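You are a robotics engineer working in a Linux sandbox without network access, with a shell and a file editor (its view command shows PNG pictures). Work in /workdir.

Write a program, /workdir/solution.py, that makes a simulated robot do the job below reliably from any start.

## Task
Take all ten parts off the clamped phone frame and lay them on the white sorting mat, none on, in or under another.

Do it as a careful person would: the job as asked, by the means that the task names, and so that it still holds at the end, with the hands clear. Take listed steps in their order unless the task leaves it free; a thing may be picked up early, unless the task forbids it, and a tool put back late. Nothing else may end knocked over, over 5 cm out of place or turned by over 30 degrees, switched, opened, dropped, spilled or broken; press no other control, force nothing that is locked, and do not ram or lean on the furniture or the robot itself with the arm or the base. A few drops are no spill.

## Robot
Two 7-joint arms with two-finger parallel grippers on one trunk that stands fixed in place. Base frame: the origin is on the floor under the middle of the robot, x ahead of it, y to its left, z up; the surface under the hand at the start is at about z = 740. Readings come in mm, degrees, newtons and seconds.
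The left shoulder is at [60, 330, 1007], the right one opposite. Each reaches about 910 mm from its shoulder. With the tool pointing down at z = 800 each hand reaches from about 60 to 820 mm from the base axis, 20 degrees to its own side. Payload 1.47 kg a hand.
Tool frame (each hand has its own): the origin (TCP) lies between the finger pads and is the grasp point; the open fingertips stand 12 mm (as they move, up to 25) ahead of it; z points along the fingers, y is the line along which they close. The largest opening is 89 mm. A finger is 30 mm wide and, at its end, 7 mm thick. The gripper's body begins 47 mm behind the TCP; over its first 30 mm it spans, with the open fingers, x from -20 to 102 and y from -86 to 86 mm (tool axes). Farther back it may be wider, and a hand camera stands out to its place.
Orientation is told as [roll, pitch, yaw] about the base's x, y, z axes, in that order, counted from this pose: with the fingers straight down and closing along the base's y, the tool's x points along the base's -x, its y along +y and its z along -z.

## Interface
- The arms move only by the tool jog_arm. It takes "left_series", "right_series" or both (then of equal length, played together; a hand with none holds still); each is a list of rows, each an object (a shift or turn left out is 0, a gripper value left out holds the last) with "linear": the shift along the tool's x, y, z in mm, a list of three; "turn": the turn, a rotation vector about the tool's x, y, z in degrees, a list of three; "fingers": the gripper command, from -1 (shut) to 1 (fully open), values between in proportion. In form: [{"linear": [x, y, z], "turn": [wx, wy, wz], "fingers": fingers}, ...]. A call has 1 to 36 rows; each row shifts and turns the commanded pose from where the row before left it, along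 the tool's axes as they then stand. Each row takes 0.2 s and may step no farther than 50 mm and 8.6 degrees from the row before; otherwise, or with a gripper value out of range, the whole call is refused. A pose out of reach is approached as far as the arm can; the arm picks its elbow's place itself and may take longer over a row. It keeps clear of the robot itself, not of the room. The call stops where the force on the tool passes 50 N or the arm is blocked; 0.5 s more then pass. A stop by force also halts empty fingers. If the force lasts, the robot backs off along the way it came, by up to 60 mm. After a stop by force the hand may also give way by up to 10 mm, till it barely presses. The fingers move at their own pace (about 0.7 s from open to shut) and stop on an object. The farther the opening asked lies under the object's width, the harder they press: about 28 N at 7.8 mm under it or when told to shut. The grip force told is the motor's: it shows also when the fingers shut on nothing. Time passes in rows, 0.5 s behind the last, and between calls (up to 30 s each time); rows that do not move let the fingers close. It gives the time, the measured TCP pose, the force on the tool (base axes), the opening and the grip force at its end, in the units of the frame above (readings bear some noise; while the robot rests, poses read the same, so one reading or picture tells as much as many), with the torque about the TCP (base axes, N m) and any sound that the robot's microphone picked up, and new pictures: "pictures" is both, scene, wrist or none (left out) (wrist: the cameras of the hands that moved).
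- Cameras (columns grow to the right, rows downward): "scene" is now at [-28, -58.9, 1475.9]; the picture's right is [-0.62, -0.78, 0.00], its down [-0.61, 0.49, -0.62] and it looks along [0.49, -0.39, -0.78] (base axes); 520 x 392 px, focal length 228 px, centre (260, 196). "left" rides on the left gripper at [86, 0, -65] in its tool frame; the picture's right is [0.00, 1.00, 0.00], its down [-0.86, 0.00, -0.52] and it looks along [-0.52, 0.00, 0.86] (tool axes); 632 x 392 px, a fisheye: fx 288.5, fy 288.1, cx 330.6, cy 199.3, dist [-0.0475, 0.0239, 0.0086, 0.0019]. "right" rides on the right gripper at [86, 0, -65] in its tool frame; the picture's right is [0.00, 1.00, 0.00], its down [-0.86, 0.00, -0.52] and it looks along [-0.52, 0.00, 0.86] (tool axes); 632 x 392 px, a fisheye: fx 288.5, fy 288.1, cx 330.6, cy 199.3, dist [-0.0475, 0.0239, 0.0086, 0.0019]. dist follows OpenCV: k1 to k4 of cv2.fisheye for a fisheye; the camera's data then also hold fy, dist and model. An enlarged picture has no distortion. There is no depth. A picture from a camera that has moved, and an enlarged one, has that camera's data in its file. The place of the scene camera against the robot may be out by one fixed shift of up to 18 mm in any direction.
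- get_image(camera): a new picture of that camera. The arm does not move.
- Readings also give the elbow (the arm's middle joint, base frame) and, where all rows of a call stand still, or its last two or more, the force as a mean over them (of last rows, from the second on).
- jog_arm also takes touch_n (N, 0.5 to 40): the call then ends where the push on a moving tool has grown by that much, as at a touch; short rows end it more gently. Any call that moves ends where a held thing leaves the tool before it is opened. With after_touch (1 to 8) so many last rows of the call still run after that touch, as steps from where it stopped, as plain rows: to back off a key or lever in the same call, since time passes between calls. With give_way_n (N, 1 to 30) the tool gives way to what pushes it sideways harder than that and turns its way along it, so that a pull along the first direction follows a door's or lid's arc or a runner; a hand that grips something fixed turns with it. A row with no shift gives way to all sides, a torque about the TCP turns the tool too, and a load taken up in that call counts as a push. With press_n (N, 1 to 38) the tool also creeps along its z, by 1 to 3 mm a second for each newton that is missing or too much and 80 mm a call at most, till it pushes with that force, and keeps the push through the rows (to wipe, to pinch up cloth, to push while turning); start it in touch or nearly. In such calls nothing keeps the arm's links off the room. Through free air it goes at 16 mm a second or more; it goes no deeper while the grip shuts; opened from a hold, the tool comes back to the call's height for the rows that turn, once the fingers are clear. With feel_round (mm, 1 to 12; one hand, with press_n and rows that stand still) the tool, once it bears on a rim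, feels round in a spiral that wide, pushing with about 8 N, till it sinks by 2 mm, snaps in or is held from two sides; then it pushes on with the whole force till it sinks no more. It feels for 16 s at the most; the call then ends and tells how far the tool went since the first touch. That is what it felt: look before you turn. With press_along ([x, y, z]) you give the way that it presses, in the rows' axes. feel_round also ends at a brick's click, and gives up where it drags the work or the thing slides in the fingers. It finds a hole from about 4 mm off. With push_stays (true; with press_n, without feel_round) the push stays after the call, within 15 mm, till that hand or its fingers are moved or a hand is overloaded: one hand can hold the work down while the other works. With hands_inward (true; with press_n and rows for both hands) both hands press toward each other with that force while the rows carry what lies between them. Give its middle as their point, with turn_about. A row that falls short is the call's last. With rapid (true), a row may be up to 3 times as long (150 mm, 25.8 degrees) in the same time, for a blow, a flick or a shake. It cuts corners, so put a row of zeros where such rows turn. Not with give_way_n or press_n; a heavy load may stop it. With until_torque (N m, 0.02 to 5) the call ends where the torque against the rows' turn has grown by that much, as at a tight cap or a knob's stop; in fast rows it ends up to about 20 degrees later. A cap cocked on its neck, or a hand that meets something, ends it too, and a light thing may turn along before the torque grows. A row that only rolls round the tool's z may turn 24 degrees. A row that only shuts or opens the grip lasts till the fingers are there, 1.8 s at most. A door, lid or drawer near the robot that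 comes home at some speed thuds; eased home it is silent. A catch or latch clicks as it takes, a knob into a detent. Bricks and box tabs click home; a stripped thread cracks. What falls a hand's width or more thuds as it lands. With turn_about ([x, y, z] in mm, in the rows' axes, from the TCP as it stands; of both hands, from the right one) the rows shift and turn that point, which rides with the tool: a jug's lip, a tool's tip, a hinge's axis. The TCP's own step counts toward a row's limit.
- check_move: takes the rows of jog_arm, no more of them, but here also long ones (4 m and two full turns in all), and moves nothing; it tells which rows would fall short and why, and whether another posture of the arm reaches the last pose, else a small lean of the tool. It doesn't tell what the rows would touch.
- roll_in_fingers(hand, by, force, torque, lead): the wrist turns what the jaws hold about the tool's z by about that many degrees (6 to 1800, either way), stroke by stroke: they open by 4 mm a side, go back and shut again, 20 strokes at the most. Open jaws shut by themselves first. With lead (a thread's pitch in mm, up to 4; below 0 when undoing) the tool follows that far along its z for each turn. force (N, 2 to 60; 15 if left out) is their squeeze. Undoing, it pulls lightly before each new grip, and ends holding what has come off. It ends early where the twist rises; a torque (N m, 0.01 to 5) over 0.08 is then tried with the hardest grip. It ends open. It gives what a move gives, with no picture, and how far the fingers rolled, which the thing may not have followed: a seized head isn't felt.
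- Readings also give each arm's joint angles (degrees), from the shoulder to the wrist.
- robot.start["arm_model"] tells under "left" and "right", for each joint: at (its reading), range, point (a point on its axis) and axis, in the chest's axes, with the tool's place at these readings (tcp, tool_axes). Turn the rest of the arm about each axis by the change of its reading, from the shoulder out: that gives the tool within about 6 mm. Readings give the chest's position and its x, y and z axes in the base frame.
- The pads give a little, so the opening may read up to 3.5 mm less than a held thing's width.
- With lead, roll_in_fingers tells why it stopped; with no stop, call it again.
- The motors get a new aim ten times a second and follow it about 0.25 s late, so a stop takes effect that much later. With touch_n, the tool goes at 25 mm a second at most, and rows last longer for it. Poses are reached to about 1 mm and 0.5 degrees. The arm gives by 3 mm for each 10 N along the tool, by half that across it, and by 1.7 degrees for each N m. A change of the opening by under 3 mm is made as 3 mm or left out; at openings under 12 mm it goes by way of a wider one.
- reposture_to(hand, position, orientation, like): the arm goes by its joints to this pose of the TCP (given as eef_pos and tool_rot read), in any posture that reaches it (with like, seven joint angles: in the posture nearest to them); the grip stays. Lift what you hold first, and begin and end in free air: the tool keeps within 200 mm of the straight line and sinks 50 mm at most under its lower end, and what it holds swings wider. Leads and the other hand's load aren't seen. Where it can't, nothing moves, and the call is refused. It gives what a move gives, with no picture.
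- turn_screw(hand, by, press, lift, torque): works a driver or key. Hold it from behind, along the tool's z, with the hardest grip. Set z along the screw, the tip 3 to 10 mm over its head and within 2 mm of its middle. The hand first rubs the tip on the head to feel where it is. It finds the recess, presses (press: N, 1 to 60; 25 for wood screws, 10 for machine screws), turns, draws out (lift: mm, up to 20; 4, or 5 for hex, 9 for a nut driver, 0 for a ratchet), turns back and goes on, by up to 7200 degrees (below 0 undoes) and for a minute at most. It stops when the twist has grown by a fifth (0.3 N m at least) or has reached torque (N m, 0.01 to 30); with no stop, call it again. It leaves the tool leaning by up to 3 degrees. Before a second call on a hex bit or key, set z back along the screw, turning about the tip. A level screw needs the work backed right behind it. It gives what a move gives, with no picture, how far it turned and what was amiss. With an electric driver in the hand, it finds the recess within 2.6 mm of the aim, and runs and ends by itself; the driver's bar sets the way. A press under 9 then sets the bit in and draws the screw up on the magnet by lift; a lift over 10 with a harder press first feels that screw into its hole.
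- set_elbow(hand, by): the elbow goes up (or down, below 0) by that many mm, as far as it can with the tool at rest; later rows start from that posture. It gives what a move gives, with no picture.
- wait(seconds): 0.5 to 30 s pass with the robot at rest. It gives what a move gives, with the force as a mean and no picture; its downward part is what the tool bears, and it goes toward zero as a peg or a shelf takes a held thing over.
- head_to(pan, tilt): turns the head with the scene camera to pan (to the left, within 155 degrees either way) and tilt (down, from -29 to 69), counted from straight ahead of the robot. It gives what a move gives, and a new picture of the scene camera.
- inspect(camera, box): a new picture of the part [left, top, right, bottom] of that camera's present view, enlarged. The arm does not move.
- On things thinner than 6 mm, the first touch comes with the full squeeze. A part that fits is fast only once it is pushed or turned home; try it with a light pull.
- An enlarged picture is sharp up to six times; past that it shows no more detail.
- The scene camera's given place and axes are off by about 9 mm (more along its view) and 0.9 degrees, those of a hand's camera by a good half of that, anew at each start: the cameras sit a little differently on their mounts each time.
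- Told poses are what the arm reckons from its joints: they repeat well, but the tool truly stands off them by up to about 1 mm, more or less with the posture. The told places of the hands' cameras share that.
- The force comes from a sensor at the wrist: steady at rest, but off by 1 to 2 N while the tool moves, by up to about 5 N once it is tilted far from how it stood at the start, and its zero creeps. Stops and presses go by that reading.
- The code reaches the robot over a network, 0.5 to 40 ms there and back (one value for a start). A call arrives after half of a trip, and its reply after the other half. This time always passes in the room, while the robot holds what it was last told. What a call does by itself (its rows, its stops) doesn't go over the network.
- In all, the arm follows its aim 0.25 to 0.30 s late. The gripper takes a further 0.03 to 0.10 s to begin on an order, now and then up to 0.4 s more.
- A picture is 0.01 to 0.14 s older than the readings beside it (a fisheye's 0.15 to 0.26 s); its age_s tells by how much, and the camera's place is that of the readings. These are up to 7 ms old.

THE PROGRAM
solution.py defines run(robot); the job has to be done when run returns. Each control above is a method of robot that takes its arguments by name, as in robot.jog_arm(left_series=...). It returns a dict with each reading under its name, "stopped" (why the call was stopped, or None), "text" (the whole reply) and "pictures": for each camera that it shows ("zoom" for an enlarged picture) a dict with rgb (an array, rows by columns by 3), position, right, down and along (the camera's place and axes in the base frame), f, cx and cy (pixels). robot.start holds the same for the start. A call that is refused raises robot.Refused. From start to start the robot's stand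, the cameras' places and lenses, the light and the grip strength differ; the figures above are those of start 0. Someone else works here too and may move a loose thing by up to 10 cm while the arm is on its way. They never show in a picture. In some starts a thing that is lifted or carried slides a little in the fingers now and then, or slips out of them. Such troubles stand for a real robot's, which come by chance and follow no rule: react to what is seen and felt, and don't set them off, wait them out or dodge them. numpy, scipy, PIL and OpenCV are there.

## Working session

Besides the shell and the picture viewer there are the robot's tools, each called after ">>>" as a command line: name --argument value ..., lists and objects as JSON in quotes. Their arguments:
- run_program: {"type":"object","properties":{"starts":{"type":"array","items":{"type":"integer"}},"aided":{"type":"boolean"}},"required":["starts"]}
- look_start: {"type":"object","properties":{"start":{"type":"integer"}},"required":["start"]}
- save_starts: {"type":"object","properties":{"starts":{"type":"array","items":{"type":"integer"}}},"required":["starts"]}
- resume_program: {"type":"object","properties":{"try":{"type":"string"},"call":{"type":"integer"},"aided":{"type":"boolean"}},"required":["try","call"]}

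Start 0 reads:
t: 0.0
left_eef_pos: [462.0, -30.1, 998.3]
left_tool_rot: [0.0, 0.0, 0.1]
left_force: [0.0, 0.0, 0.0]
left_wrist_torque: [0.0, 0.0, 0.0]
left_width: 88.9
left_grip_force: 0.0
left_joint angles: [30.4, 12.7, 12.9, 96.3, -3.0, 71.3, -136.0]
left_elbow: [153.1, 262.0, 1282.0]
right_eef_pos: [274.0, -424.0, 1015.0]
right_tool_rot: [-0.1, 0.1, 0.2]
right_force: [0.0, 0.0, 0.0]
right_wrist_torque: [0.0, 0.0, 0.0]
right_width: 88.9
right_grip_force: 0.1
right_joint angles: [-52.6, -54.2, 19.4, 148.0, 15.6, 84.8, 137.4]
right_elbow: [-53.1, -153.0, 1218.0]
chest position: [-0.0, 0.1, 1007.2]
chest axes: [[1.0, 0.0004, 0.0], [-0.0004, 1.0, 0.0], [0.0, 0.0, 1.0]]
head pan, tilt: [-38.5, 51.6]
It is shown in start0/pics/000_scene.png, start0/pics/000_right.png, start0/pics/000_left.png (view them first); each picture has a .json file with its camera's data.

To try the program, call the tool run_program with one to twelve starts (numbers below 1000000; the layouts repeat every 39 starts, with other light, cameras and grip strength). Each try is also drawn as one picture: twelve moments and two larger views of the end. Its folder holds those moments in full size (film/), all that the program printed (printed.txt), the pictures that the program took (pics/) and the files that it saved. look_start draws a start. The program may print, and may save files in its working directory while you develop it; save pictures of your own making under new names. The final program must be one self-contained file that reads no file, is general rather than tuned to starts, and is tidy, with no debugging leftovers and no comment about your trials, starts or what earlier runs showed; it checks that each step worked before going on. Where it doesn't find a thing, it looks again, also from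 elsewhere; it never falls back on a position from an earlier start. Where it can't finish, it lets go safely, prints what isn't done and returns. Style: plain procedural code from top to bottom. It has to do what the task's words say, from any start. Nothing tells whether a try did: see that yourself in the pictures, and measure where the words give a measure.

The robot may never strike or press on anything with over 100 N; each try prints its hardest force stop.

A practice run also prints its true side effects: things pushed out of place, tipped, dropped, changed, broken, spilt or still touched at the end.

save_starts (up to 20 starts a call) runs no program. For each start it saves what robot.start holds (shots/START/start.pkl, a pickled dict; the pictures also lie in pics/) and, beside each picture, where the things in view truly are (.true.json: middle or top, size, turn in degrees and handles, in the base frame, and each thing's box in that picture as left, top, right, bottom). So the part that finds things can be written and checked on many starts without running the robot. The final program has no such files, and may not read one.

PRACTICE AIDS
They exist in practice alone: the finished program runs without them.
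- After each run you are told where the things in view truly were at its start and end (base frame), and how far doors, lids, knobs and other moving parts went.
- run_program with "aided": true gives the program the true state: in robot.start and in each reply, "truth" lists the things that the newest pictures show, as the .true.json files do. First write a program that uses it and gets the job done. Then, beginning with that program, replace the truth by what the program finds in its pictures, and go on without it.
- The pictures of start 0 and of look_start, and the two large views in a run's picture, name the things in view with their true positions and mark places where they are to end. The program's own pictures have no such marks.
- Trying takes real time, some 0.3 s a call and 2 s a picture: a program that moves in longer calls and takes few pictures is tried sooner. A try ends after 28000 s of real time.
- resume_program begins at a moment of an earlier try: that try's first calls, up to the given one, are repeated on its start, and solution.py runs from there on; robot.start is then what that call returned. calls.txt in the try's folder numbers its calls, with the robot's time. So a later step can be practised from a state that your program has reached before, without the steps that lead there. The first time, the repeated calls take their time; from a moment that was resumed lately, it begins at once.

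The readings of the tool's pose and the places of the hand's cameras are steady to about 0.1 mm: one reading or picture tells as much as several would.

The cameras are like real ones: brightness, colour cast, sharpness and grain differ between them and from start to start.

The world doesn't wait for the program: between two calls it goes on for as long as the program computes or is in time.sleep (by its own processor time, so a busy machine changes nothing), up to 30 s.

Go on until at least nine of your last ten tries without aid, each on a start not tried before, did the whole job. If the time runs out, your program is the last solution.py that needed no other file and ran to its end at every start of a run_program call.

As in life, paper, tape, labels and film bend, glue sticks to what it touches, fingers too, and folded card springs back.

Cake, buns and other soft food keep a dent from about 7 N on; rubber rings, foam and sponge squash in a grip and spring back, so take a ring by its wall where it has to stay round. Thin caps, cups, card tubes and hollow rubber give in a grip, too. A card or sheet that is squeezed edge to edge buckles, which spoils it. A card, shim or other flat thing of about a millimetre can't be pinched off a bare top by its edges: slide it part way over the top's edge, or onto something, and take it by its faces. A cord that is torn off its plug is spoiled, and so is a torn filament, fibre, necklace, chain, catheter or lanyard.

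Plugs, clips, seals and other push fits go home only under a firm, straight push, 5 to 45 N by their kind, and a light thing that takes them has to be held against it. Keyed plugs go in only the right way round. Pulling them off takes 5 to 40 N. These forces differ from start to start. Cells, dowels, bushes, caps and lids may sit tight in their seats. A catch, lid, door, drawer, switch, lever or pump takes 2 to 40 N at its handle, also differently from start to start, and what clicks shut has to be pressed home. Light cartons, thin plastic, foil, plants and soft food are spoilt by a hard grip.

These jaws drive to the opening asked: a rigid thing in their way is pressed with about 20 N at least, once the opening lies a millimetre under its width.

```bash
cd /workdir; ls -laR . | head -50; cat start0/pics/*.json; nproc; free -g; python3 -c "import cv2, scipy, numpy; print(cv2.__version__, scipy.__version__, numpy.__version__)"; pip list 2>/dev/null
```

```text
.:
total 16
drwxr-xr-x  4 agent agent 4096 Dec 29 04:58 .
drwxr-xr-x 22 root  root  4096 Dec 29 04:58 ..
drwxr-xr-x  2 agent agent 4096 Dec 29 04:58 pics
drwxr-xr-x  3 agent agent 4096 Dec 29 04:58 start0

./pics:
total 8
drwxr-xr-x 2 agent agent 4096 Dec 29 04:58 .
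drwxr-xr-x 4 agent agent 4096 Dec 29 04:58 ..

./start0:
total 12
drwxr-xr-x 3 agent agent 4096 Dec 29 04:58 .
drwxr-xr-x 4 agent agent 4096 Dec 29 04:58 ..
drwxr-xr-x 2 agent agent 4096 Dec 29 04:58 pics

./start0/pics:
total 892
drwxr-xr-x 2 agent agent   4096 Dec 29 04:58 .
drwxr-xr-x 3 agent agent   4096 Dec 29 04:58 ..
-rw-r--r-- 1 agent agent    267 Jan  1  1970 000_left.json
-rw-r--r-- 1 agent agent 308825 Jan  1  1970 000_left.png
-rw-r--r-- 1 agent agent    270 Jan  1  1970 000_right.json
-rw-r--r-- 1 agent agent 297562 Jan  1  1970 000_right.png
-rw-r--r-- 1 agent agent    197 Jan  1  1970 000_scene.json
-rw-r--r-- 1 agent agent 280986 Jan  1  1970 000_scene.png
{"position": [376.9, -29.2, 1063.1], "right": [-0.0031, 1.0, 0.0001], "down": [0.8554, 0.0026, 0.518], "along": [0.518, 0.0017, -0.8554], "f": 288.5, "cx": 330.6, "cy": 199.3, "fy": 288.1, "dist": [-0.0475, 0.0239, 0.0086, 0.0019], "model": "fisheye", "age_s": 0.175}{"position": [187.6, -424.2, 1081.0], "right": [-0.0049, 1.0, -0.0008], "down": [0.8559, 0.0047, 0.5171], "along": [0.5171, 0.0018, -0.8559], "f": 288.5, "cx": 330.6, "cy": 199.3, "fy": 288.1, "dist": [-0.0475, 0.0239, 0.0086, 0.0019], "model": "fisheye", "age_s": 0.18}{"position": [-28.0, -58.9, 1475.9], "right": [-0.6222, -0.7829, 0.0], "down": [-0.6135, 0.4876, -0.6212], "along": [0.4863, -0.3865, -0.7837], "f": 227.9, "cx": 260.0, "cy": 196.0, "age_s": 0.108}2
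               total        used        free      shared  buff/cache   available
Mem:               3           0           3           0           0           3
Swap:              0           0           0
4.12.0 1.16.1 2.3.5
```

View /workdir/start0/pics/000_scene.png

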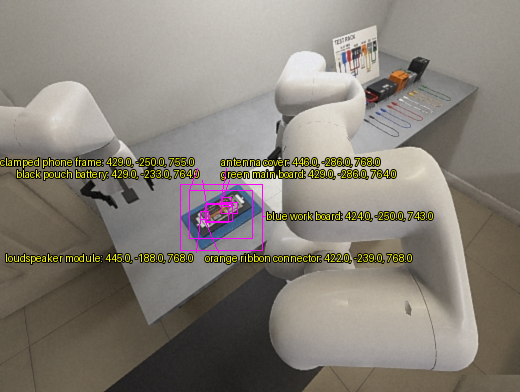

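View /workdir/start0/pics/000_right.png

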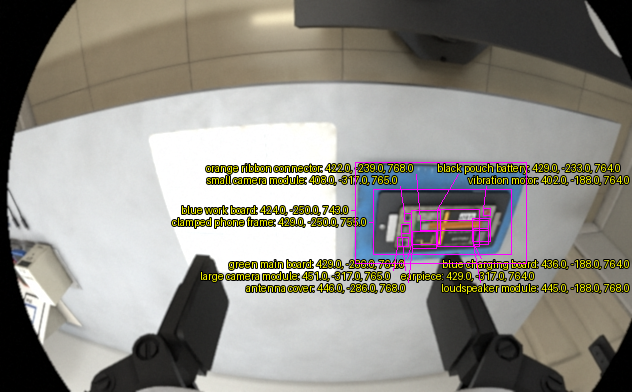

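View /workdir/start0/pics/000_left.png

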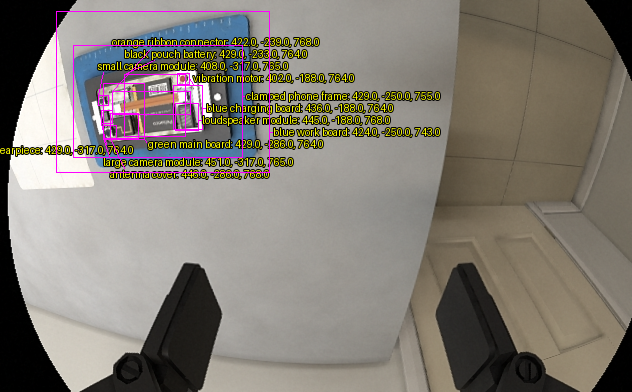

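>>> save_starts --starts '[0,1,2,3,4,5,6,7,8,9,10,11,12,13,14,15,16,17,18,19]'

```text
shots/0: start.pkl, pics/000_scene.true.json, pics/000_right.true.json, pics/000_left.true.json
shots/1: start.pkl, pics/000_scene.true.json, pics/000_right.true.json, pics/000_left.true.json
shots/2: start.pkl, pics/000_scene.true.json, pics/000_right.true.json, pics/000_left.true.json
shots/3: start.pkl, pics/000_scene.true.json, pics/000_right.true.json, pics/000_left.true.json
shots/4: start.pkl, pics/000_scene.true.json, pics/000_right.true.json, pics/000_left.true.json
shots/5: start.pkl, pics/000_scene.true.json, pics/000_right.true.json, pics/000_left.true.json
shots/6: start.pkl, pics/000_scene.true.json, pics/000_right.true.json, pics/000_left.true.json
shots/7: start.pkl, pics/000_scene.true.json, pics/000_right.true.json, pics/000_left.true.json
shots/8: start.pkl, pics/000_scene.true.json, pics/000_right.true.json, pics/000_left.true.json
shots/9: start.pkl, pics/000_scene.true.json, pics/000_right.true.json, pics/000_left.true.json
shots/10: start.pkl, pics/000_scene.true.json, pics/000_right.true.json, pics/000_left.true.json
shots/11: start.pkl, pics/000_scene.true.json, pics/000_right.true.json, pics/000_left.true.json
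shots/12: start.pkl, pics/000_scene.true.json, pics/000_right.true.json, pics/000_left.true.json
shots/13: start.pkl, pics/000_scene.true.json, pics/000_right.true.json, pics/000_left.true.json
shots/14: start.pkl, pics/000_scene.true.json, pics/000_right.true.json, pics/000_left.true.json
shots/15: start.pkl, pics/000_scene.true.json, pics/000_right.true.json, pics/000_left.true.json
shots/16: start.pkl, pics/000_scene.true.json, pics/000_right.true.json, pics/000_left.true.json
shots/17: start.pkl, pics/000_scene.true.json, pics/000_right.true.json, pics/000_left.true.json
shots/18: start.pkl, pics/000_scene.true.json, pics/000_right.true.json, pics/000_left.true.json
shots/19: start.pkl, pics/000_scene.true.json, pics/000_right.true.json, pics/000_left.true.json
```

```bash
cd /workdir; cat shots/0/pics/000_right.true.json; echo; cat shots/0/pics/000_scene.true.json; echo; python3 -c "
import pickle
d=pickle.load(open('shots/0/start.pkl','rb'))
for k,v in d.items():
    if k=='pictures':
        for c,p in v.items():
            print(c,{a:(b if a!='rgb' else b.shape) for a,b in p.items()})
    else: print(k,repr(v))
"
```

```text
{"time_s": 0.0, "things": [{"name": "white sorting mat", "top": [414.0, -550.0, 740.0], "size": [270.0, 260.0], "yaw": 90.0}, {"name": "blue charging board", "centre": [436.0, -188.0, 764.0], "size": [18.0, 46.0, 3.0], "yaw": -90.0, "tilt": 0, "foot_top_z": [763.0, 766.0], "box": [472, 218, 490, 241]}, {"name": "vibration motor", "centre": [402.0, -188.0, 764.0], "size": [10.0, 10.0, 4.0], "yaw": -90.0, "tilt": 0, "foot_top_z": [762.0, 766.0], "box": [483, 208, 490, 215]}, {"name": "green main board", "centre": [429.0, -286.0, 764.0], "size": [34.0, 60.0, 3.0], "yaw": -90.0, "tilt": 0, "foot_top_z": [763.0, 766.0], "box": [411, 210, 440, 244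]}, {"name": "earpiece", "centre": [429.0, -317.0, 764.0], "size": [9.0, 13.0, 5.0], "yaw": -90.0, "tilt": 0, "foot_top_z": [762.0, 766.0], "box": [401, 224, 409, 233]}, {"name": "small camera module", "centre": [408.0, -317.0, 765.0], "size": [9.0, 9.0, 6.0], "yaw": -90.0, "tilt": 0, "foot_top_z": [762.0, 768.0], "box": [404, 213, 411, 221]}, {"name": "large camera module", "centre": [451.0, -317.0, 765.0], "size": [13.0, 13.0, 8.0], "yaw": -90.0, "tilt": 0, "foot_top_z": [762.0, 769.0], "box": [397, 237, 408, 246]}, {"name": "black pouch battery", "centre": [429.0, -233.0, 764.0], "size": [56.0, 62.0, 5.0], "yaw": -90.0, "tilt": 0, "foot_top_z": [762.0, 767.0], "box": [437, 209, 479, 246]}, {"name": "orange ribbon connector", "centre": [422.0, -239.0, 768.0], "size": [111.0, 11.0, 3.0], "yaw": -90.0, "tilt": 0, "foot_top_z": [766.0, 769.0], "box": [420, 220, 488, 230]}, {"name": "loudspeaker module", "centre": [445.0, -188.0, 768.0], "size": [17.0, 28.0, 5.0], "yaw": -90.0, "tilt": 0, "foot_top_z": [766.0, 771.0], "box": [473, 228, 488, 244]}, {"name": "antenna cover", "centre": [446.0, -286.0, 768.0], "size": [32.0, 26.0, 4.0], "yaw": -90.0, "tilt": 0, "foot_top_z": [766.0, 770.0], "box": [412, 231, 436, 248]}, {"name": "clamped phone frame", "centre": [429.0, -250.0, 755.0], "size": [216.0, 108.0, 18.0], "yaw": -90.0, "tilt": 0, "foot_top_z": [746.0, 764.0], "box": [373, 189, 511, 254]}, {"name": "blue work board", "centre": [424.0, -250.0, 743.0], "size": [270.0, 170.0, 6.0], "yaw": -90.0, "tilt": 0, "foot_top_z": [740.0, 746.0], "box": [355, 162, 526, 263]}]}
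{"time_s": 0.0, "things": [{"name": "white sorting mat", "top": [414.0, -550.0, 740.0], "size": [270.0, 260.0], "yaw": 90.0}, {"name": "blue charging board", "centre": [436.0, -188.0, 764.0], "size": [18.0, 46.0, 3.0], "yaw": -90.0, "tilt": 0, "foot_top_z": [763.0, 766.0]}, {"name": "vibration motor", "centre": [402.0, -188.0, 764.0], "size": [10.0, 10.0, 4.0], "yaw": -90.0, "tilt": 0, "foot_top_z": [762.0, 766.0]}, {"name": "green main board", "centre": [429.0, -286.0, 764.0], "size": [34.0, 60.0, 3.0], "yaw": -90.0, "tilt": 0, "foot_top_z": [763.0, 766.0], "box": [221, 202, 237, 213]}, {"name": "earpiece", "centre": [429.0, -317.0, 764.0], "size": [9.0, 13.0, 5.0], "yaw": -90.0, "tilt": 0, "foot_top_z": [762.0, 766.0]}, {"name": "small camera module", "centre": [408.0, -317.0, 765.0], "size": [9.0, 9.0, 6.0], "yaw": -90.0, "tilt": 0, "foot_top_z": [762.0, 768.0]}, {"name": "large camera module", "centre": [451.0, -317.0, 765.0], "size": [13.0, 13.0, 8.0], "yaw": -90.0, "tilt": 0, "foot_top_z": [762.0, 769.0]}, {"name": "black pouch battery", "centre": [429.0, -233.0, 764.0], "size": [56.0, 62.0, 5.0], "yaw": -90.0, "tilt": 0, "foot_top_z": [762.0, 767.0], "box": [206, 203, 228, 222]}, {"name": "orange ribbon connector", "centre": [422.0, -239.0, 768.0], "size": [111.0, 11.0, 3.0], "yaw": -90.0, "tilt": 0, "foot_top_z": [766.0, 769.0], "box": [205, 204, 232, 221]}, {"name": "loudspeaker module", "centre": [445.0, -188.0, 768.0], "size": [17.0, 28.0, 5.0], "yaw": -90.0, "tilt": 0, "foot_top_z": [766.0, 771.0], "box": [200, 211, 208, 219]}, {"name": "antenna cover", "centre": [446.0, -286.0, 768.0], "size": [32.0, 26.0, 4.0], "yaw": -90.0, "tilt": 0, "foot_top_z": [766.0, 770.0], "box": [221, 197, 231, 206]}, {"name": "clamped phone frame", "centre": [429.0, -250.0, 755.0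], "size": [216.0, 108.0, 18.0], "yaw": -90.0, "tilt": 0, "foot_top_z": [746.0, 764.0], "box": [189, 190, 252, 238]}, {"name": "blue work board", "centre": [424.0, -250.0, 743.0], "size": [270.0, 170.0, 6.0], "yaw": -90.0, "tilt": 0, "foot_top_z": [740.0, 746.0], "box": [180, 184, 262, 250]}]}
stopped None
text 't: 0.0\nleft_eef_pos: [462.0, -30.1, 998.3]\nleft_tool_rot: [0.0, 0.0, 0.1]\nleft_force: [0.0, 0.0, 0.0]\nleft_wrist_torque: [0.0, 0.0, 0.0]\nleft_width: 88.9\nleft_grip_force: 0.0\nleft_joint angles: [30.4, 12.7, 12.9, 96.3, -3.0, 71.3, -136.0]\nleft_elbow: [153.1, 262.0, 1282.0]\nright_eef_pos: [274.0, -424.0, 1015.0]\nright_tool_rot: [-0.1, 0.1, 0.2]\nright_force: [0.0, 0.0, 0.0]\nright_wrist_torque: [0.0, 0.0, 0.0]\nright_width: 88.9\nright_grip_force: 0.1\nright_joint angles: [-52.6, -54.2, 19.4, 148.0, 15.6, 84.8, 137.4]\nright_elbow: [-53.1, -153.0, 1218.0]\nchest position: [-0.0, 0.1, 1007.2]\nchest axes: [[1.0, 0.0004, 0.0], [-0.0004, 1.0, 0.0], [0.0, 0.0, 1.0]]\nhead pan, tilt: [-38.5, 51.6]'
t 0.0
left_eef_pos [462.0, -30.1, 998.3]
left_tool_rot [0.0, 0.0, 0.1]
left_force [0.0, 0.0, 0.0]
left_wrist_torque [0.0, 0.0, 0.0]
left_width 88.9
left_grip_force 0.0
left_joint angles [30.4, 12.7, 12.9, 96.3, -3.0, 71.3, -136.0]
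left_elbow [153.1, 262.0, 1282.0]
right_eef_pos [274.0, -424.0, 1015.0]
right_tool_rot [-0.1, 0.1, 0.2]
right_force [0.0, 0.0, 0.0]
right_wrist_torque [0.0, 0.0, 0.0]
right_width 88.9
right_grip_force 0.1
right_joint angles [-52.6, -54.2, 19.4, 148.0, 15.6, 84.8, 137.4]
right_elbow [-53.1, -153.0, 1218.0]
chest position [-0.0, 0.1, 1007.2]
chest axes [[1.0, 0.0004, 0.0], [-0.0004, 1.0, 0.0], [0.0, 0.0, 1.0]]
head pan, tilt [-38.5, 51.6]
scene {'position': array([ -28. ,  -58.9, 1475.9]), 'right': array([-0.6222, -0.7829,  0.    ]), 'down': array([-0.6135,  0.4876, -0.6212]), 'along': array([ 0.4863, -0.3865, -0.7837]), 'f': 227.9, 'cx': 260.0, 'cy': 196.0, 'age_s': 0.108, 'rgb': (392, 520, 3)}
right {'position': array([ 187.6, -424.2, 1081. ]), 'right': array([-4.9e-03,  1.0e+00, -8.0e-04]), 'down': array([0.8559, 0.0047, 0.5171]), 'along': array([ 0.5171,  0.0018, -0.8559]), 'f': 288.5, 'cx': 330.6, 'cy': 199.3, 'fy': 288.1, 'dist': array([-0.0475,  0.0239,  0.0086,  0.0019]), 'model': 'fisheye', 'age_s': 0.18, 'rgb': (392, 632, 3)}
left {'position': array([ 376.9,  -29.2, 1063.1]), 'right': array([-3.1e-03,  1.0e+00,  1.0e-04]), 'down': array([0.8554, 0.0026, 0.518 ]), 'along': array([ 0.518 ,  0.0017, -0.8554]), 'f': 288.5, 'cx': 330.6, 'cy': 199.3, 'fy': 288.1, 'dist': array([-0.0475,  0.0239,  0.0086,  0.0019]), 'model': 'fisheye', 'age_s': 0.175, 'rgb': (392, 632, 3)}
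arm_model {'left': {'at': [30.43, 12.73, 12.86, 96.3, -2.97, 71.28, -136.02], 'range': [[-175.0, 175.0], [-116.0, 118.0], [-175.0, 175.0], [-3.0, 181.0], [-175.0, 175.0], [-95.0, 178.0], [-175.0, 175.0]], 'point': [[60.0, 330.0, 0.0], [60.0, 330.0, 0.0], [115.7, 297.3, 285.8], [152.8, 261.9, 274.5], [407.1, 22.5, 238.0], [407.1, 22.5, 238.0], [461.8, -30.3, 141.1]], 'axis': [[0.0, 0.0, -1.0], [0.5065, 0.8622, 0.0], [-0.19, 0.1116, -0.9754], [0.681, 0.7306, -0.0491], [-0.6821, 0.6573, 0.3205], [0.694, 0.72, 0.0001], [-0.0003, 0.0002, 1.0]], 'slides': [False, False, False, False, False, False, False], 'tcp': [461.9, -30.3, -8.7], 'tool_axes': [[-1.0, -0.0006, -0.0003], [-0.0006, 1.0, -0.0002], [0.0003, -0.0002, -1.0]]}, 'right': {'at': [-52.63, -54.25, 19.41, 148.01, 15.63, 84.83, 137.41], 'range': [[-175.0, 175.0], [-116.0, 118.0], [-175.0, 175.0], [-3.0, 181.0], [-175.0, 175.0], [-95.0, 178.0], [-175.0, 175.0]], 'point': [[60.0, -330.0, 0.0], [60.0, -330.0, 0.0], [-84.3, -141.0, 171.2], [-52.9, -153.4, 211.4], [217.9, -372.7, 254.8], [217.9, -372.7, 254.8], [273.9, -424.1, 157.8]], 'axis': [[0.0, 0.0, 1.0], [0.7947, 0.607, 0.0], [-0.4926, 0.6449, 0.5843], [0.6317, 0.7268, -0.2697], [0.7349, -0.6721, -0.0901], [0.6748, 0.738, -0.0015], [-0.001, -0.0011, -1.0]], 'slides': [False, False, False, False, False, False, False], 'tcp': [273.8, -424.3, 8.0], 'tool_axes': [[-1.0, -0.0026, 0.001], [-0.0026, 1.0, -0.0011], [-0.001, -0.0011, -1.0]]}}
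```

>>> save_starts --starts '[20,21,22,23,24,25,26,27,28,29,30,31,32,33,34,35,36,37,38]'

```text
shots/20: start.pkl, pics/000_scene.true.json, pics/000_right.true.json, pics/000_left.true.json
shots/21: start.pkl, pics/000_scene.true.json, pics/000_right.true.json, pics/000_left.true.json
shots/22: start.pkl, pics/000_scene.true.json, pics/000_right.true.json, pics/000_left.true.json
shots/23: start.pkl, pics/000_scene.true.json, pics/000_right.true.json, pics/000_left.true.json
shots/24: start.pkl, pics/000_scene.true.json, pics/000_right.true.json, pics/000_left.true.json
shots/25: start.pkl, pics/000_scene.true.json, pics/000_right.true.json, pics/000_left.true.json
shots/26: start.pkl, pics/000_scene.true.json, pics/000_right.true.json, pics/000_left.true.json
shots/27: start.pkl, pics/000_scene.true.json, pics/000_right.true.json, pics/000_left.true.json
shots/28: start.pkl, pics/000_scene.true.json, pics/000_right.true.json, pics/000_left.true.json
shots/29: start.pkl, pics/000_scene.true.json, pics/000_right.true.json, pics/000_left.true.json
shots/30: start.pkl, pics/000_scene.true.json, pics/000_right.true.json, pics/000_left.true.json
shots/31: start.pkl, pics/000_scene.true.json, pics/000_right.true.json, pics/000_left.true.json
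shots/32: start.pkl, pics/000_scene.true.json, pics/000_right.true.json, pics/000_left.true.json
shots/33: start.pkl, pics/000_scene.true.json, pics/000_right.true.json, pics/000_left.true.json
shots/34: start.pkl, pics/000_scene.true.json, pics/000_right.true.json, pics/000_left.true.json
shots/35: start.pkl, pics/000_scene.true.json, pics/000_right.true.json, pics/000_left.true.json
shots/36: start.pkl, pics/000_scene.true.json, pics/000_right.true.json, pics/000_left.true.json
shots/37: start.pkl, pics/000_scene.true.json, pics/000_right.true.json, pics/000_left.true.json
shots/38: start.pkl, pics/000_scene.true.json, pics/000_right.true.json, pics/000_left.true.json
```

```bash
cd /workdir; cat > survey.py <<'E'
import pickle, json, numpy as np
for s in range(39):
    d=pickle.load(open(f'shots/{s}/start.pkl','rb'))
    th={}
    for c in ['scene','right','left']:
        for t in json.load(open(f'shots/{s}/pics/000_{c}.true.json'))['things']:
            th[t['name']]=t
    f=th.get('clamped phone frame'); m=th['white sorting mat']; b=th.get('blue work board')
    print(s,'frame',f['centre'],f['yaw'],f['size'],'mat',m['top'],m['size'],m['yaw'],'board',b['centre'],b['yaw'],'L',d['left_eef_pos'],'R',d['right_eef_pos'],d['head pan, tilt'],len(th))
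E
python3 survey.py
cat > survey2.py <<'E'
import pickle, json, numpy as np
for s in range(39):
    th={}
    for c in ['scene','right','left']:
        for t in json.load(open(f'shots/{s}/pics/000_{c}.true.json'))['things']:
            th[t['name']]=t
    f=th['clamped phone frame']
    a=np.radians(f['yaw']); R=np.array([[np.cos(a),np.sin(a)],[-np.sin(a),np.cos(a)]])
    out=[]
    for n,t in sorted(th.items()):
        if n in('white sorting mat','clamped phone frame','blue work board'): continue
        p=R@(np.array(t['centre'][:2])-f['centre'][:2])
        out.append(f"{n[:7]}({p[0]:.0f},{p[1]:.0f}) {'x'.join(str(int(v)) for v in t['size'])}")
    print(s,' '.join(out))
E
python3 survey2.py
```

```text
0 frame [429.0, -250.0, 755.0] -90.0 [216.0, 108.0, 18.0] mat [414.0, -550.0, 740.0] [270.0, 260.0] 90.0 board [424.0, -250.0, 743.0] -90.0 L [462.0, -30.1, 998.3] R [274.0, -424.0, 1015.0] [-38.5, 51.6] 13
1 frame [622.0, -15.0, 755.0] -45.0 [216.0, 108.0, 18.0] mat [823.0, -238.0, 740.0] [270.0, 260.0] 135.0 board [618.0, -18.0, 743.0] -45.0 L [421.6, 190.6, 1039.4] R [530.4, -214.5, 990.9] [-18.2, 36.7] 13
2 frame [657.0, 20.0, 755.0] -45.0 [216.0, 108.0, 18.0] mat [858.0, -202.0, 740.0] [270.0, 260.0] 135.0 board [653.0, 17.0, 743.0] -45.0 L [419.9, 194.8, 1026.6] R [435.0, -157.4, 1027.9] [-3.9, 44.5] 10
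3 frame [586.0, 20.0, 755.0] -45.0 [216.0, 108.0, 18.0] mat [788.0, -202.0, 740.0] [270.0, 260.0] 135.0 board [583.0, 17.0, 743.0] -45.0 L [421.5, 189.7, 1055.1] R [429.3, -173.6, 997.7] [-2.4, 46.8] 13
4 frame [657.0, 91.0, 755.0] -45.0 [216.0, 108.0, 18.0] mat [858.0, -132.0, 740.0] [270.0, 260.0] 135.0 board [653.0, 88.0, 743.0] -45.0 L [413.6, 207.5, 1080.2] R [445.3, -125.0, 1022.0] [16.4, 51.2] 12
5 frame [479.0, -300.0, 755.0] -90.0 [216.0, 108.0, 18.0] mat [464.0, -600.0, 740.0] [270.0, 260.0] 90.0 board [474.0, -300.0, 743.0] -90.0 L [460.0, -54.3, 986.0] R [376.3, -512.1, 986.3] [-45.4, 55.5] 13
6 frame [586.0, 91.0, 755.0] -45.0 [216.0, 108.0, 18.0] mat [788.0, -132.0, 740.0] [270.0, 260.0] 135.0 board [583.0, 88.0, 743.0] -45.0 L [472.9, 248.6, 989.3] R [627.1, -217.6, 972.6] [-9.3, 37.6] 13
7 frame [622.0, 56.0, 755.0] -45.0 [216.0, 108.0, 18.0] mat [823.0, -167.0, 740.0] [270.0, 260.0] 135.0 board [618.0, 52.0, 743.0] -45.0 L [455.9, 194.9, 978.8] R [417.8, -197.5, 1031.4] [1.5, 46.5] 10
8 frame [529.0, -250.0, 755.0] -90.0 [216.0, 108.0, 18.0] mat [514.0, -550.0, 740.0] [270.0, 260.0] 90.0 board [524.0, -250.0, 743.0] -90.0 L [460.1, -47.2, 1002.6] R [397.7, -502.4, 1054.2] [-34.6, 48.9] 13
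9 frame [586.0, 162.0, 755.0] -45.0 [216.0, 108.0, 18.0] mat [788.0, -61.0, 740.0] [270.0, 260.0] 135.0 board [583.0, 158.0, 743.0] -45.0 L [562.4, 335.5, 996.8] R [388.6, -48.3, 1080.2] [9.4, 47.5] 13
10 frame [429.0, -250.0, 755.0] -90.0 [216.0, 108.0, 18.0] mat [414.0, -550.0, 740.0] [270.0, 260.0] 90.0 board [424.0, -250.0, 743.0] -90.0 L [460.3, -52.2, 973.8] R [345.0, -511.2, 1033.5] [-54.0, 43.4] 13
11 frame [622.0, -15.0, 755.0] -45.0 [216.0, 108.0, 18.0] mat [823.0, -238.0, 740.0] [270.0, 260.0] 135.0 board [618.0, -18.0, 743.0] -45.0 L [431.2, 167.2, 1011.1] R [410.9, -213.0, 1066.2] [-13.1, 46.2] 12
12 frame [657.0, 20.0, 755.0] -45.0 [216.0, 108.0, 18.0] mat [858.0, -202.0, 740.0] [270.0, 260.0] 135.0 board [653.0, 17.0, 743.0] -45.0 L [443.0, 132.9, 979.6] R [437.4, -153.9, 1071.0] [-8.3, 44.0] 12
13 frame [586.0, 20.0, 755.0] -45.0 [216.0, 108.0, 18.0] mat [788.0, -202.0, 740.0] [270.0, 260.0] 135.0 board [583.0, 17.0, 743.0] -45.0 L [422.8, 187.2, 1060.9] R [421.4, -192.5, 1067.7] [-11.0, 48.6] 11
14 frame [657.0, 91.0, 755.0] -45.0 [216.0, 108.0, 18.0] mat [858.0, -132.0, 740.0] [270.0, 260.0] 135.0 board [653.0, 88.0, 743.0] -45.0 L [420.1, 272.7, 1059.1] R [447.1, -120.1, 1043.7] [5.3, 45.3] 11
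15 frame [479.0, -300.0, 755.0] -90.0 [216.0, 108.0, 18.0] mat [464.0, -600.0, 740.0] [270.0, 260.0] 90.0 board [474.0, -300.0, 743.0] -90.0 L [462.2, -27.1, 1019.9] R [339.9, -523.1, 1078.2] [-30.4, 51.4] 13
16 frame [586.0, 91.0, 755.0] -45.0 [216.0, 108.0, 18.0] mat [788.0, -132.0, 740.0] [270.0, 260.0] 135.0 board [583.0, 88.0, 743.0] -45.0 L [461.1, 269.2, 1022.7] R [426.0, -180.6, 1054.8] [2.8, 48.6] 13
17 frame [622.0, 56.0, 755.0] -45.0 [216.0, 108.0, 18.0] mat [823.0, -167.0, 740.0] [270.0, 260.0] 135.0 board [618.0, 52.0, 743.0] -45.0 L [428.1, 175.8, 1051.2] R [371.9, -123.3, 1075.4] [2.7, 46.9] 11
18 frame [529.0, -250.0, 755.0] -90.0 [216.0, 108.0, 18.0] mat [514.0, -550.0, 740.0] [270.0, 260.0] 90.0 board [524.0, -250.0, 743.0] -90.0 L [388.6, -54.4, 1080.1] R [335.1, -426.8, 1031.3] [-39.6, 49.4] 12
19 frame [586.0, 162.0, 755.0] -45.0 [216.0, 108.0, 18.0] mat [788.0, -61.0, 740.0] [270.0, 260.0] 135.0 board [583.0, 158.0, 743.0] -45.0 L [409.6, 333.7, 1079.9] R [448.2, -116.5, 1021.2] [1.8, 47.3] 13
20 frame [429.0, -250.0, 755.0] -90.0 [216.0, 108.0, 18.0] mat [414.0, -550.0, 740.0] [270.0, 260.0] 90.0 board [424.0, -250.0, 743.0] -90.0 L [384.1, -74.3, 1065.9] R [399.9, -500.6, 1057.0] [-58.3, 57.8] 13
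21 frame [622.0, -15.0, 755.0] -45.0 [216.0, 108.0, 18.0] mat [823.0, -238.0, 740.0] [270.0, 260.0] 135.0 board [618.0, -18.0, 743.0] -45.0 L [431.1, 168.4, 1036.0] R [429.4, -252.2, 1075.2] [10.5, 41.8] 11
22 frame [657.0, 20.0, 755.0] -45.0 [216.0, 108.0, 18.0] mat [858.0, -202.0, 740.0] [270.0, 260.0] 135.0 board [653.0, 17.0, 743.0] -45.0 L [432.3, 164.6, 1067.5] R [462.9, -180.5, 1000.3] [6.5, 39.6] 12
23 frame [586.0, 20.0, 755.0] -45.0 [216.0, 108.0, 18.0] mat [788.0, -202.0, 740.0] [270.0, 260.0] 135.0 board [583.0, 17.0, 743.0] -45.0 L [449.3, 207.7, 1022.5] R [554.8, -264.9, 996.3] [-3.3, 48.3] 13
24 frame [657.0, 91.0, 755.0] -45.0 [216.0, 108.0, 18.0] mat [858.0, -132.0, 740.0] [270.0, 260.0] 135.0 board [653.0, 88.0, 743.0] -45.0 L [428.1, 175.5, 1071.7] R [450.9, -105.1, 1013.6] [-0.1, 40.7] 12
25 frame [479.0, -300.0, 755.0] -90.0 [216.0, 108.0, 18.0] mat [464.0, -600.0, 740.0] [270.0, 260.0] 90.0 board [474.0, -300.0, 743.0] -90.0 L [462.5, -11.9, 1066.8] R [312.1, -465.2, 1017.4] [-34.4, 49.5] 13
26 frame [586.0, 91.0, 755.0] -45.0 [216.0, 108.0, 18.0] mat [788.0, -132.0, 740.0] [270.0, 260.0] 135.0 board [583.0, 88.0, 743.0] -45.0 L [459.4, 196.2, 1056.6] R [441.6, -137.7, 991.9] [-0.2, 46.3] 13
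27 frame [622.0, 56.0, 755.0] -45.0 [216.0, 108.0, 18.0] mat [823.0, -167.0, 740.0] [270.0, 260.0] 135.0 board [618.0, 52.0, 743.0] -45.0 L [592.4, 242.4, 971.0] R [434.1, -159.9, 1057.3] [-1.3, 45.8] 13
28 frame [529.0, -250.0, 755.0] -90.0 [216.0, 108.0, 18.0] mat [514.0, -550.0, 740.0] [270.0, 260.0] 90.0 board [524.0, -250.0, 743.0] -90.0 L [499.7, -16.8, 1041.0] R [446.2, -460.5, 1023.4] [-32.6, 48.5] 13
29 frame [586.0, 162.0, 755.0] -45.0 [216.0, 108.0, 18.0] mat [788.0, -61.0, 740.0] [270.0, 260.0] 135.0 board [583.0, 158.0, 743.0] -45.0 L [378.0, 267.2, 1080.2] R [457.8, -62.6, 985.0] [8.5, 44.2] 12
30 frame [479.0, -300.0, 755.0] -90.0 [216.0, 108.0, 18.0] mat [464.0, -600.0, 740.0] [270.0, 260.0] 90.0 board [474.0, -300.0, 743.0] -90.0 L [388.6, -45.6, 1079.8] R [415.1, -520.8, 1074.1] [-34.5, 49.2] 13
31 frame [586.0, 91.0, 755.0] -45.0 [216.0, 108.0, 18.0] mat [788.0, -132.0, 740.0] [270.0, 260.0] 135.0 board [583.0, 88.0, 743.0] -45.0 L [469.5, 254.7, 971.0] R [446.1, -123.2, 1029.4] [6.3, 47.7] 13
32 frame [622.0, 56.0, 755.0] -45.0 [216.0, 108.0, 18.0] mat [823.0, -167.0, 740.0] [270.0, 260.0] 135.0 board [618.0, 52.0, 743.0] -45.0 L [406.4, 221.3, 1077.8] R [431.6, -167.3, 1063.6] [-10.2, 48.4] 10
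33 frame [529.0, -250.0, 755.0] -90.0 [216.0, 108.0, 18.0] mat [514.0, -550.0, 740.0] [270.0, 260.0] 90.0 board [524.0, -250.0, 743.0] -90.0 L [458.3, -62.2, 983.5] R [381.3, -448.6, 1080.3] [-34.1, 48.9] 13
34 frame [586.0, 162.0, 755.0] -45.0 [216.0, 108.0, 18.0] mat [788.0, -61.0, 740.0] [270.0, 260.0] 135.0 board [583.0, 158.0, 743.0] -45.0 L [427.4, 320.6, 1056.8] R [528.6, -88.5, 973.1] [9.0, 46.8] 13
35 frame [622.0, 56.0, 755.0] -45.0 [216.0, 108.0, 18.0] mat [823.0, -167.0, 740.0] [270.0, 260.0] 135.0 board [618.0, 52.0, 743.0] -45.0 L [411.5, 211.9, 1060.6] R [437.3, -152.0, 1014.3] [0.4, 36.1] 11
36 frame [529.0, -250.0, 755.0] -90.0 [216.0, 108.0, 18.0] mat [514.0, -550.0, 740.0] [270.0, 260.0] 90.0 board [524.0, -250.0, 743.0] -90.0 L [390.9, -26.4, 1050.1] R [363.9, -496.8, 1080.3] [-41.9, 42.6] 12
37 frame [586.0, 162.0, 755.0] -45.0 [216.0, 108.0, 18.0] mat [788.0, -61.0, 740.0] [270.0, 260.0] 135.0 board [583.0, 158.0, 743.0] -45.0 L [440.7, 301.6, 1021.4] R [445.1, -127.3, 1004.3] [9.0, 46.9] 13
38 frame [586.0, 162.0, 755.0] -45.0 [216.0, 108.0, 18.0] mat [788.0, -61.0, 740.0] [270.0, 260.0] 135.0 board [583.0, 158.0, 743.0] -45.0 L [372.5, 274.7, 1070.3] R [455.0, -86.7, 976.0] [1.8, 47.3] 13
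0 antenna(36,17) 32x26x4 black p(-17,0) 56x62x5 blue ch(-62,7) 18x46x3 earpiec(67,-0) 9x13x5 green m(36,-0) 34x60x3 large c(67,22) 13x13x8 loudspe(-62,16) 17x28x5 orange (-11,-7) 111x11x3 small c(67,-21) 9x9x6 vibrati(-62,-27) 10x10x4
1 antenna(35,17) 32x26x4 black p(-17,0) 56x62x5 blue ch(-62,7) 18x46x3 earpiec(66,-0) 9x13x5 green m(35,-0) 34x60x3 large c(66,21) 13x13x8 loudspe(-62,16) 17x28x5 orange (-11,-7) 111x11x3 small c(66,-21) 9x9x6 vibrati(-62,-27) 10x10x4
2 antenna(35,17) 32x26x4 black p(-18,1) 56x62x5 blue ch(-62,7) 18x46x3 green m(35,-0) 34x60x3 large c(66,23) 13x13x8 loudspe(-63,16) 17x28x5 orange (-11,-7) 111x11x3
3 antenna(36,18) 32x26x4 black p(-18,1) 56x62x5 blue ch(-62,7) 18x46x3 earpiec(67,1) 9x13x5 green m(36,1) 34x60x3 large c(66,23) 13x13x8 loudspe(-62,17) 17x28x5 orange (-11,-7) 111x11x3 small c(67,-21) 9x9x6 vibrati(-62,-27) 10x10x4
4 antenna(35,17) 32x26x4 black p(-17,0) 56x62x5 blue ch(-62,7) 18x46x3 earpiec(66,-0) 9x13x5 green m(35,-0) 34x60x3 large c(67,22) 13x13x8 loudspe(-62,16) 17x28x5 orange (-11,-7) 111x11x3 vibrati(-62,-27) 10x10x4
5 antenna(36,17) 32x26x4 black p(-17,0) 56x62x5 blue ch(-62,7) 18x46x3 earpiec(67,-0) 9x13x5 green m(36,-0) 34x60x3 large c(67,22) 13x13x8 loudspe(-62,16) 17x28x5 orange (-11,-7) 111x11x3 small c(67,-21) 9x9x6 vibrati(-62,-27) 10x10x4
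6 antenna(36,18) 32x26x4 black p(-17,0) 56x62x5 blue ch(-62,7) 18x46x3 earpiec(67,1) 9x13x5 green m(36,1) 34x60x3 large c(67,22) 13x13x8 loudspe(-62,16) 17x28x5 orange (-11,-7) 111x11x3 small c(67,-21) 9x9x6 vibrati(-62,-27) 10x10x4
7 antenna(36,16) 32x26x4 black p(-17,0) 56x62x5 blue ch(-62,7) 18x46x3 green m(36,-1) 34x60x3 loudspe(-62,16) 17x28x5 orange (-11,-7) 111x11x3 vibrati(-62,-27) 10x10x4
8 antenna(36,17) 32x26x4 black p(-17,0) 56x62x5 blue ch(-62,7) 18x46x3 earpiec(67,-0) 9x13x5 green m(36,-0) 34x60x3 large c(67,22) 13x13x8 loudspe(-62,16) 17x28x5 orange (-11,-7) 111x11x3 small c(67,-21) 9x9x6 vibrati(-62,-27) 10x10x4
9 antenna(37,17) 32x26x4 black p(-17,0) 56x62x5 blue ch(-62,7) 18x46x3 earpiec(67,1) 9x13x5 green m(37,-0) 34x60x3 large c(67,22) 13x13x8 loudspe(-62,16) 17x28x5 orange (-11,-7) 111x11x3 small c(67,-21) 9x9x6 vibrati(-62,-27) 10x10x4
10 antenna(36,17) 32x26x4 black p(-17,0) 56x62x5 blue ch(-62,7) 18x46x3 earpiec(67,-0) 9x13x5 green m(36,-0) 34x60x3 large c(67,22) 13x13x8 loudspe(-62,16) 17x28x5 orange (-11,-7) 111x11x3 small c(67,-21) 9x9x6 vibrati(-62,-27) 10x10x4
11 antenna(35,17) 32x26x4 black p(-17,0) 56x62x5 blue ch(-62,7) 18x46x3 earpiec(66,-0) 9x13x5 green m(35,-0) 34x60x3 large c(66,21) 13x13x8 loudspe(-62,16) 17x28x5 orange (-11,-7) 111x11x3 vibrati(-62,-27) 10x10x4
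12 antenna(35,17) 32x26x4 black p(-18,1) 56x62x5 blue ch(-62,7) 18x46x3 earpiec(66,-0) 9x13x5 green m(35,-0) 34x60x3 large c(66,23) 13x13x8 loudspe(-63,16) 17x28x5 orange (-11,-7) 111x11x3 vibrati(-62,-27) 10x10x4
13 antenna(36,18) 32x26x4 black p(-18,1) 56x62x5 blue ch(-62,7) 18x46x3 earpiec(67,1) 9x13x5 green m(36,1) 34x60x3 large c(66,23) 13x13x8 loudspe(-62,17) 17x28x5 orange (-11,-7) 111x11x3
14 antenna(35,17) 32x26x4 black p(-17,0) 56x62x5 blue ch(-62,7) 18x46x3 earpiec(66,-0) 9x13x5 green m(35,-0) 34x60x3 large c(67,22) 13x13x8 loudspe(-62,16) 17x28x5 orange (-11,-7) 111x11x3
15 antenna(36,17) 32x26x4 black p(-17,0) 56x62x5 blue ch(-62,7) 18x46x3 earpiec(67,-0) 9x13x5 green m(36,-0) 34x60x3 large c(67,22) 13x13x8 loudspe(-62,16) 17x28x5 orange (-11,-7) 111x11x3 small c(67,-21) 9x9x6 vibrati(-62,-27) 10x10x4
16 antenna(36,18) 32x26x4 black p(-17,0) 56x62x5 blue ch(-62,7) 18x46x3 earpiec(67,1) 9x13x5 green m(36,1) 34x60x3 large c(67,22) 13x13x8 loudspe(-62,16) 17x28x5 orange (-11,-7) 111x11x3 small c(67,-21) 9x9x6 vibrati(-62,-27) 10x10x4
17 antenna(36,16) 32x26x4 black p(-17,0) 56x62x5 blue ch(-62,7) 18x46x3 earpiec(67,-1) 9x13x5 green m(36,-1) 34x60x3 large c(66,21) 13x13x8 loudspe(-62,16) 17x28x5 orange (-11,-7) 111x11x3
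18 antenna(36,17) 32x26x4 black p(-17,0) 56x62x5 blue ch(-62,7) 18x46x3 earpiec(67,-0) 9x13x5 green m(36,-0) 34x60x3 large c(67,22) 13x13x8 loudspe(-62,16) 17x28x5 orange (-11,-7) 111x11x3 small c(67,-21) 9x9x6
19 antenna(37,17) 32x26x4 black p(-17,0) 56x62x5 blue ch(-62,7) 18x46x3 earpiec(67,1) 9x13x5 green m(37,-0) 34x60x3 large c(67,22) 13x13x8 loudspe(-62,16) 17x28x5 orange (-11,-7) 111x11x3 small c(67,-21) 9x9x6 vibrati(-62,-27) 10x10x4
20 antenna(36,17) 32x26x4 black p(-17,0) 56x62x5 blue ch(-62,7) 18x46x3 earpiec(67,-0) 9x13x5 green m(36,-0) 34x60x3 large c(67,22) 13x13x8 loudspe(-62,16) 17x28x5 orange (-11,-7) 111x11x3 small c(67,-21) 9x9x6 vibrati(-62,-27) 10x10x4
21 antenna(35,17) 32x26x4 black p(-17,0) 56x62x5 blue ch(-62,7) 18x46x3 green m(35,-0) 34x60x3 large c(66,21) 13x13x8 loudspe(-62,16) 17x28x5 orange (-11,-7) 111x11x3 vibrati(-62,-27) 10x10x4
22 antenna(35,17) 32x26x4 black p(-18,1) 56x62x5 blue ch(-62,7) 18x46x3 earpiec(66,-0) 9x13x5 green m(35,-0) 34x60x3 large c(66,23) 13x13x8 loudspe(-63,16) 17x28x5 orange (-11,-7) 111x11x3 vibrati(-62,-27) 10x10x4
23 antenna(36,18) 32x26x4 black p(-18,1) 56x62x5 blue ch(-62,7) 18x46x3 earpiec(67,1) 9x13x5 green m(36,1) 34x60x3 large c(66,23) 13x13x8 loudspe(-62,17) 17x28x5 orange (-11,-7) 111x11x3 small c(67,-21) 9x9x6 vibrati(-62,-27) 10x10x4
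24 antenna(35,17) 32x26x4 black p(-17,0) 56x62x5 blue ch(-62,7) 18x46x3 earpiec(66,-0) 9x13x5 green m(35,-0) 34x60x3 large c(67,22) 13x13x8 loudspe(-62,16) 17x28x5 orange (-11,-7) 111x11x3 vibrati(-62,-27) 10x10x4
25 antenna(36,17) 32x26x4 black p(-17,0) 56x62x5 blue ch(-62,7) 18x46x3 earpiec(67,-0) 9x13x5 green m(36,-0) 34x60x3 large c(67,22) 13x13x8 loudspe(-62,16) 17x28x5 orange (-11,-7) 111x11x3 small c(67,-21) 9x9x6 vibrati(-62,-27) 10x10x4
26 antenna(36,18) 32x26x4 black p(-17,0) 56x62x5 blue ch(-62,7) 18x46x3 earpiec(67,1) 9x13x5 green m(36,1) 34x60x3 large c(67,22) 13x13x8 loudspe(-62,16) 17x28x5 orange (-11,-7) 111x11x3 small c(67,-21) 9x9x6 vibrati(-62,-27) 10x10x4
27 antenna(36,16) 32x26x4 black p(-17,0) 56x62x5 blue ch(-62,7) 18x46x3 earpiec(67,-1) 9x13x5 green m(36,-1) 34x60x3 large c(66,21) 13x13x8 loudspe(-62,16) 17x28x5 orange (-11,-7) 111x11x3 small c(66,-21) 9x9x6 vibrati(-62,-27) 10x10x4
28 antenna(36,17) 32x26x4 black p(-17,0) 56x62x5 blue ch(-62,7) 18x46x3 earpiec(67,-0) 9x13x5 green m(36,-0) 34x60x3 large c(67,22) 13x13x8 loudspe(-62,16) 17x28x5 orange (-11,-7) 111x11x3 small c(67,-21) 9x9x6 vibrati(-62,-27) 10x10x4
29 antenna(37,17) 32x26x4 black p(-17,0) 56x62x5 blue ch(-62,7) 18x46x3 green m(37,-0) 34x60x3 large c(67,22) 13x13x8 loudspe(-62,16) 17x28x5 orange (-11,-7) 111x11x3 small c(67,-21) 9x9x6 vibrati(-62,-27) 10x10x4
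30 antenna(36,17) 32x26x4 black p(-17,0) 56x62x5 blue ch(-62,7) 18x46x3 earpiec(67,-0) 9x13x5 green m(36,-0) 34x60x3 large c(67,22) 13x13x8 loudspe(-62,16) 17x28x5 orange (-11,-7) 111x11x3 small c(67,-21) 9x9x6 vibrati(-62,-27) 10x10x4
31 antenna(36,18) 32x26x4 black p(-17,0) 56x62x5 blue ch(-62,7) 18x46x3 earpiec(67,1) 9x13x5 green m(36,1) 34x60x3 large c(67,22) 13x13x8 loudspe(-62,16) 17x28x5 orange (-11,-7) 111x11x3 small c(67,-21) 9x9x6 vibrati(-62,-27) 10x10x4
32 antenna(36,16) 32x26x4 black p(-17,0) 56x62x5 blue ch(-62,7) 18x46x3 green m(36,-1) 34x60x3 large c(66,21) 13x13x8 loudspe(-62,16) 17x28x5 orange (-11,-7) 111x11x3
33 antenna(36,17) 32x26x4 black p(-17,0) 56x62x5 blue ch(-62,7) 18x46x3 earpiec(67,-0) 9x13x5 green m(36,-0) 34x60x3 large c(67,22) 13x13x8 loudspe(-62,16) 17x28x5 orange (-11,-7) 111x11x3 small c(67,-21) 9x9x6 vibrati(-62,-27) 10x10x4
34 antenna(37,17) 32x26x4 black p(-17,0) 56x62x5 blue ch(-62,7) 18x46x3 earpiec(67,1) 9x13x5 green m(37,-0) 34x60x3 large c(67,22) 13x13x8 loudspe(-62,16) 17x28x5 orange (-11,-7) 111x11x3 small c(67,-21) 9x9x6 vibrati(-62,-27) 10x10x4
35 antenna(36,16) 32x26x4 black p(-17,0) 56x62x5 blue ch(-62,7) 18x46x3 earpiec(67,-1) 9x13x5 green m(36,-1) 34x60x3 loudspe(-62,16) 17x28x5 orange (-11,-7) 111x11x3 vibrati(-62,-27) 10x10x4
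36 antenna(36,17) 32x26x4 black p(-17,0) 56x62x5 blue ch(-62,7) 18x46x3 earpiec(67,-0) 9x13x5 green m(36,-0) 34x60x3 large c(67,22) 13x13x8 loudspe(-62,16) 17x28x5 orange (-11,-7) 111x11x3 small c(67,-21) 9x9x6
37 antenna(37,17) 32x26x4 black p(-17,0) 56x62x5 blue ch(-62,7) 18x46x3 earpiec(67,1) 9x13x5 green m(37,-0) 34x60x3 large c(67,22) 13x13x8 loudspe(-62,16) 17x28x5 orange (-11,-7) 111x11x3 small c(67,-21) 9x9x6 vibrati(-62,-27) 10x10x4
38 antenna(37,17) 32x26x4 black p(-17,0) 56x62x5 blue ch(-62,7) 18x46x3 earpiec(67,1) 9x13x5 green m(37,-0) 34x60x3 large c(67,22) 13x13x8 loudspe(-62,16) 17x28x5 orange (-11,-7) 111x11x3 small c(67,-21) 9x9x6 vibrati(-62,-27) 10x10x4
```

```bash
cd /workdir; cat > mont.py <<'E'
import pickle, numpy as np, cv2, sys
rows=[]
for s in map(int,sys.argv[2:]):
    d=pickle.load(open(f'shots/{s}/start.pkl','rb'))
    rows.append(np.hstack([d['pictures'][c]['rgb'] for c in ['scene','left','right']]))
cv2.imwrite(sys.argv[1],np.vstack(rows)[:,:,::-1])
E
mkdir -p v; python3 mont.py v/m1.png 0 1 4 9
```

```text
(no output)
```

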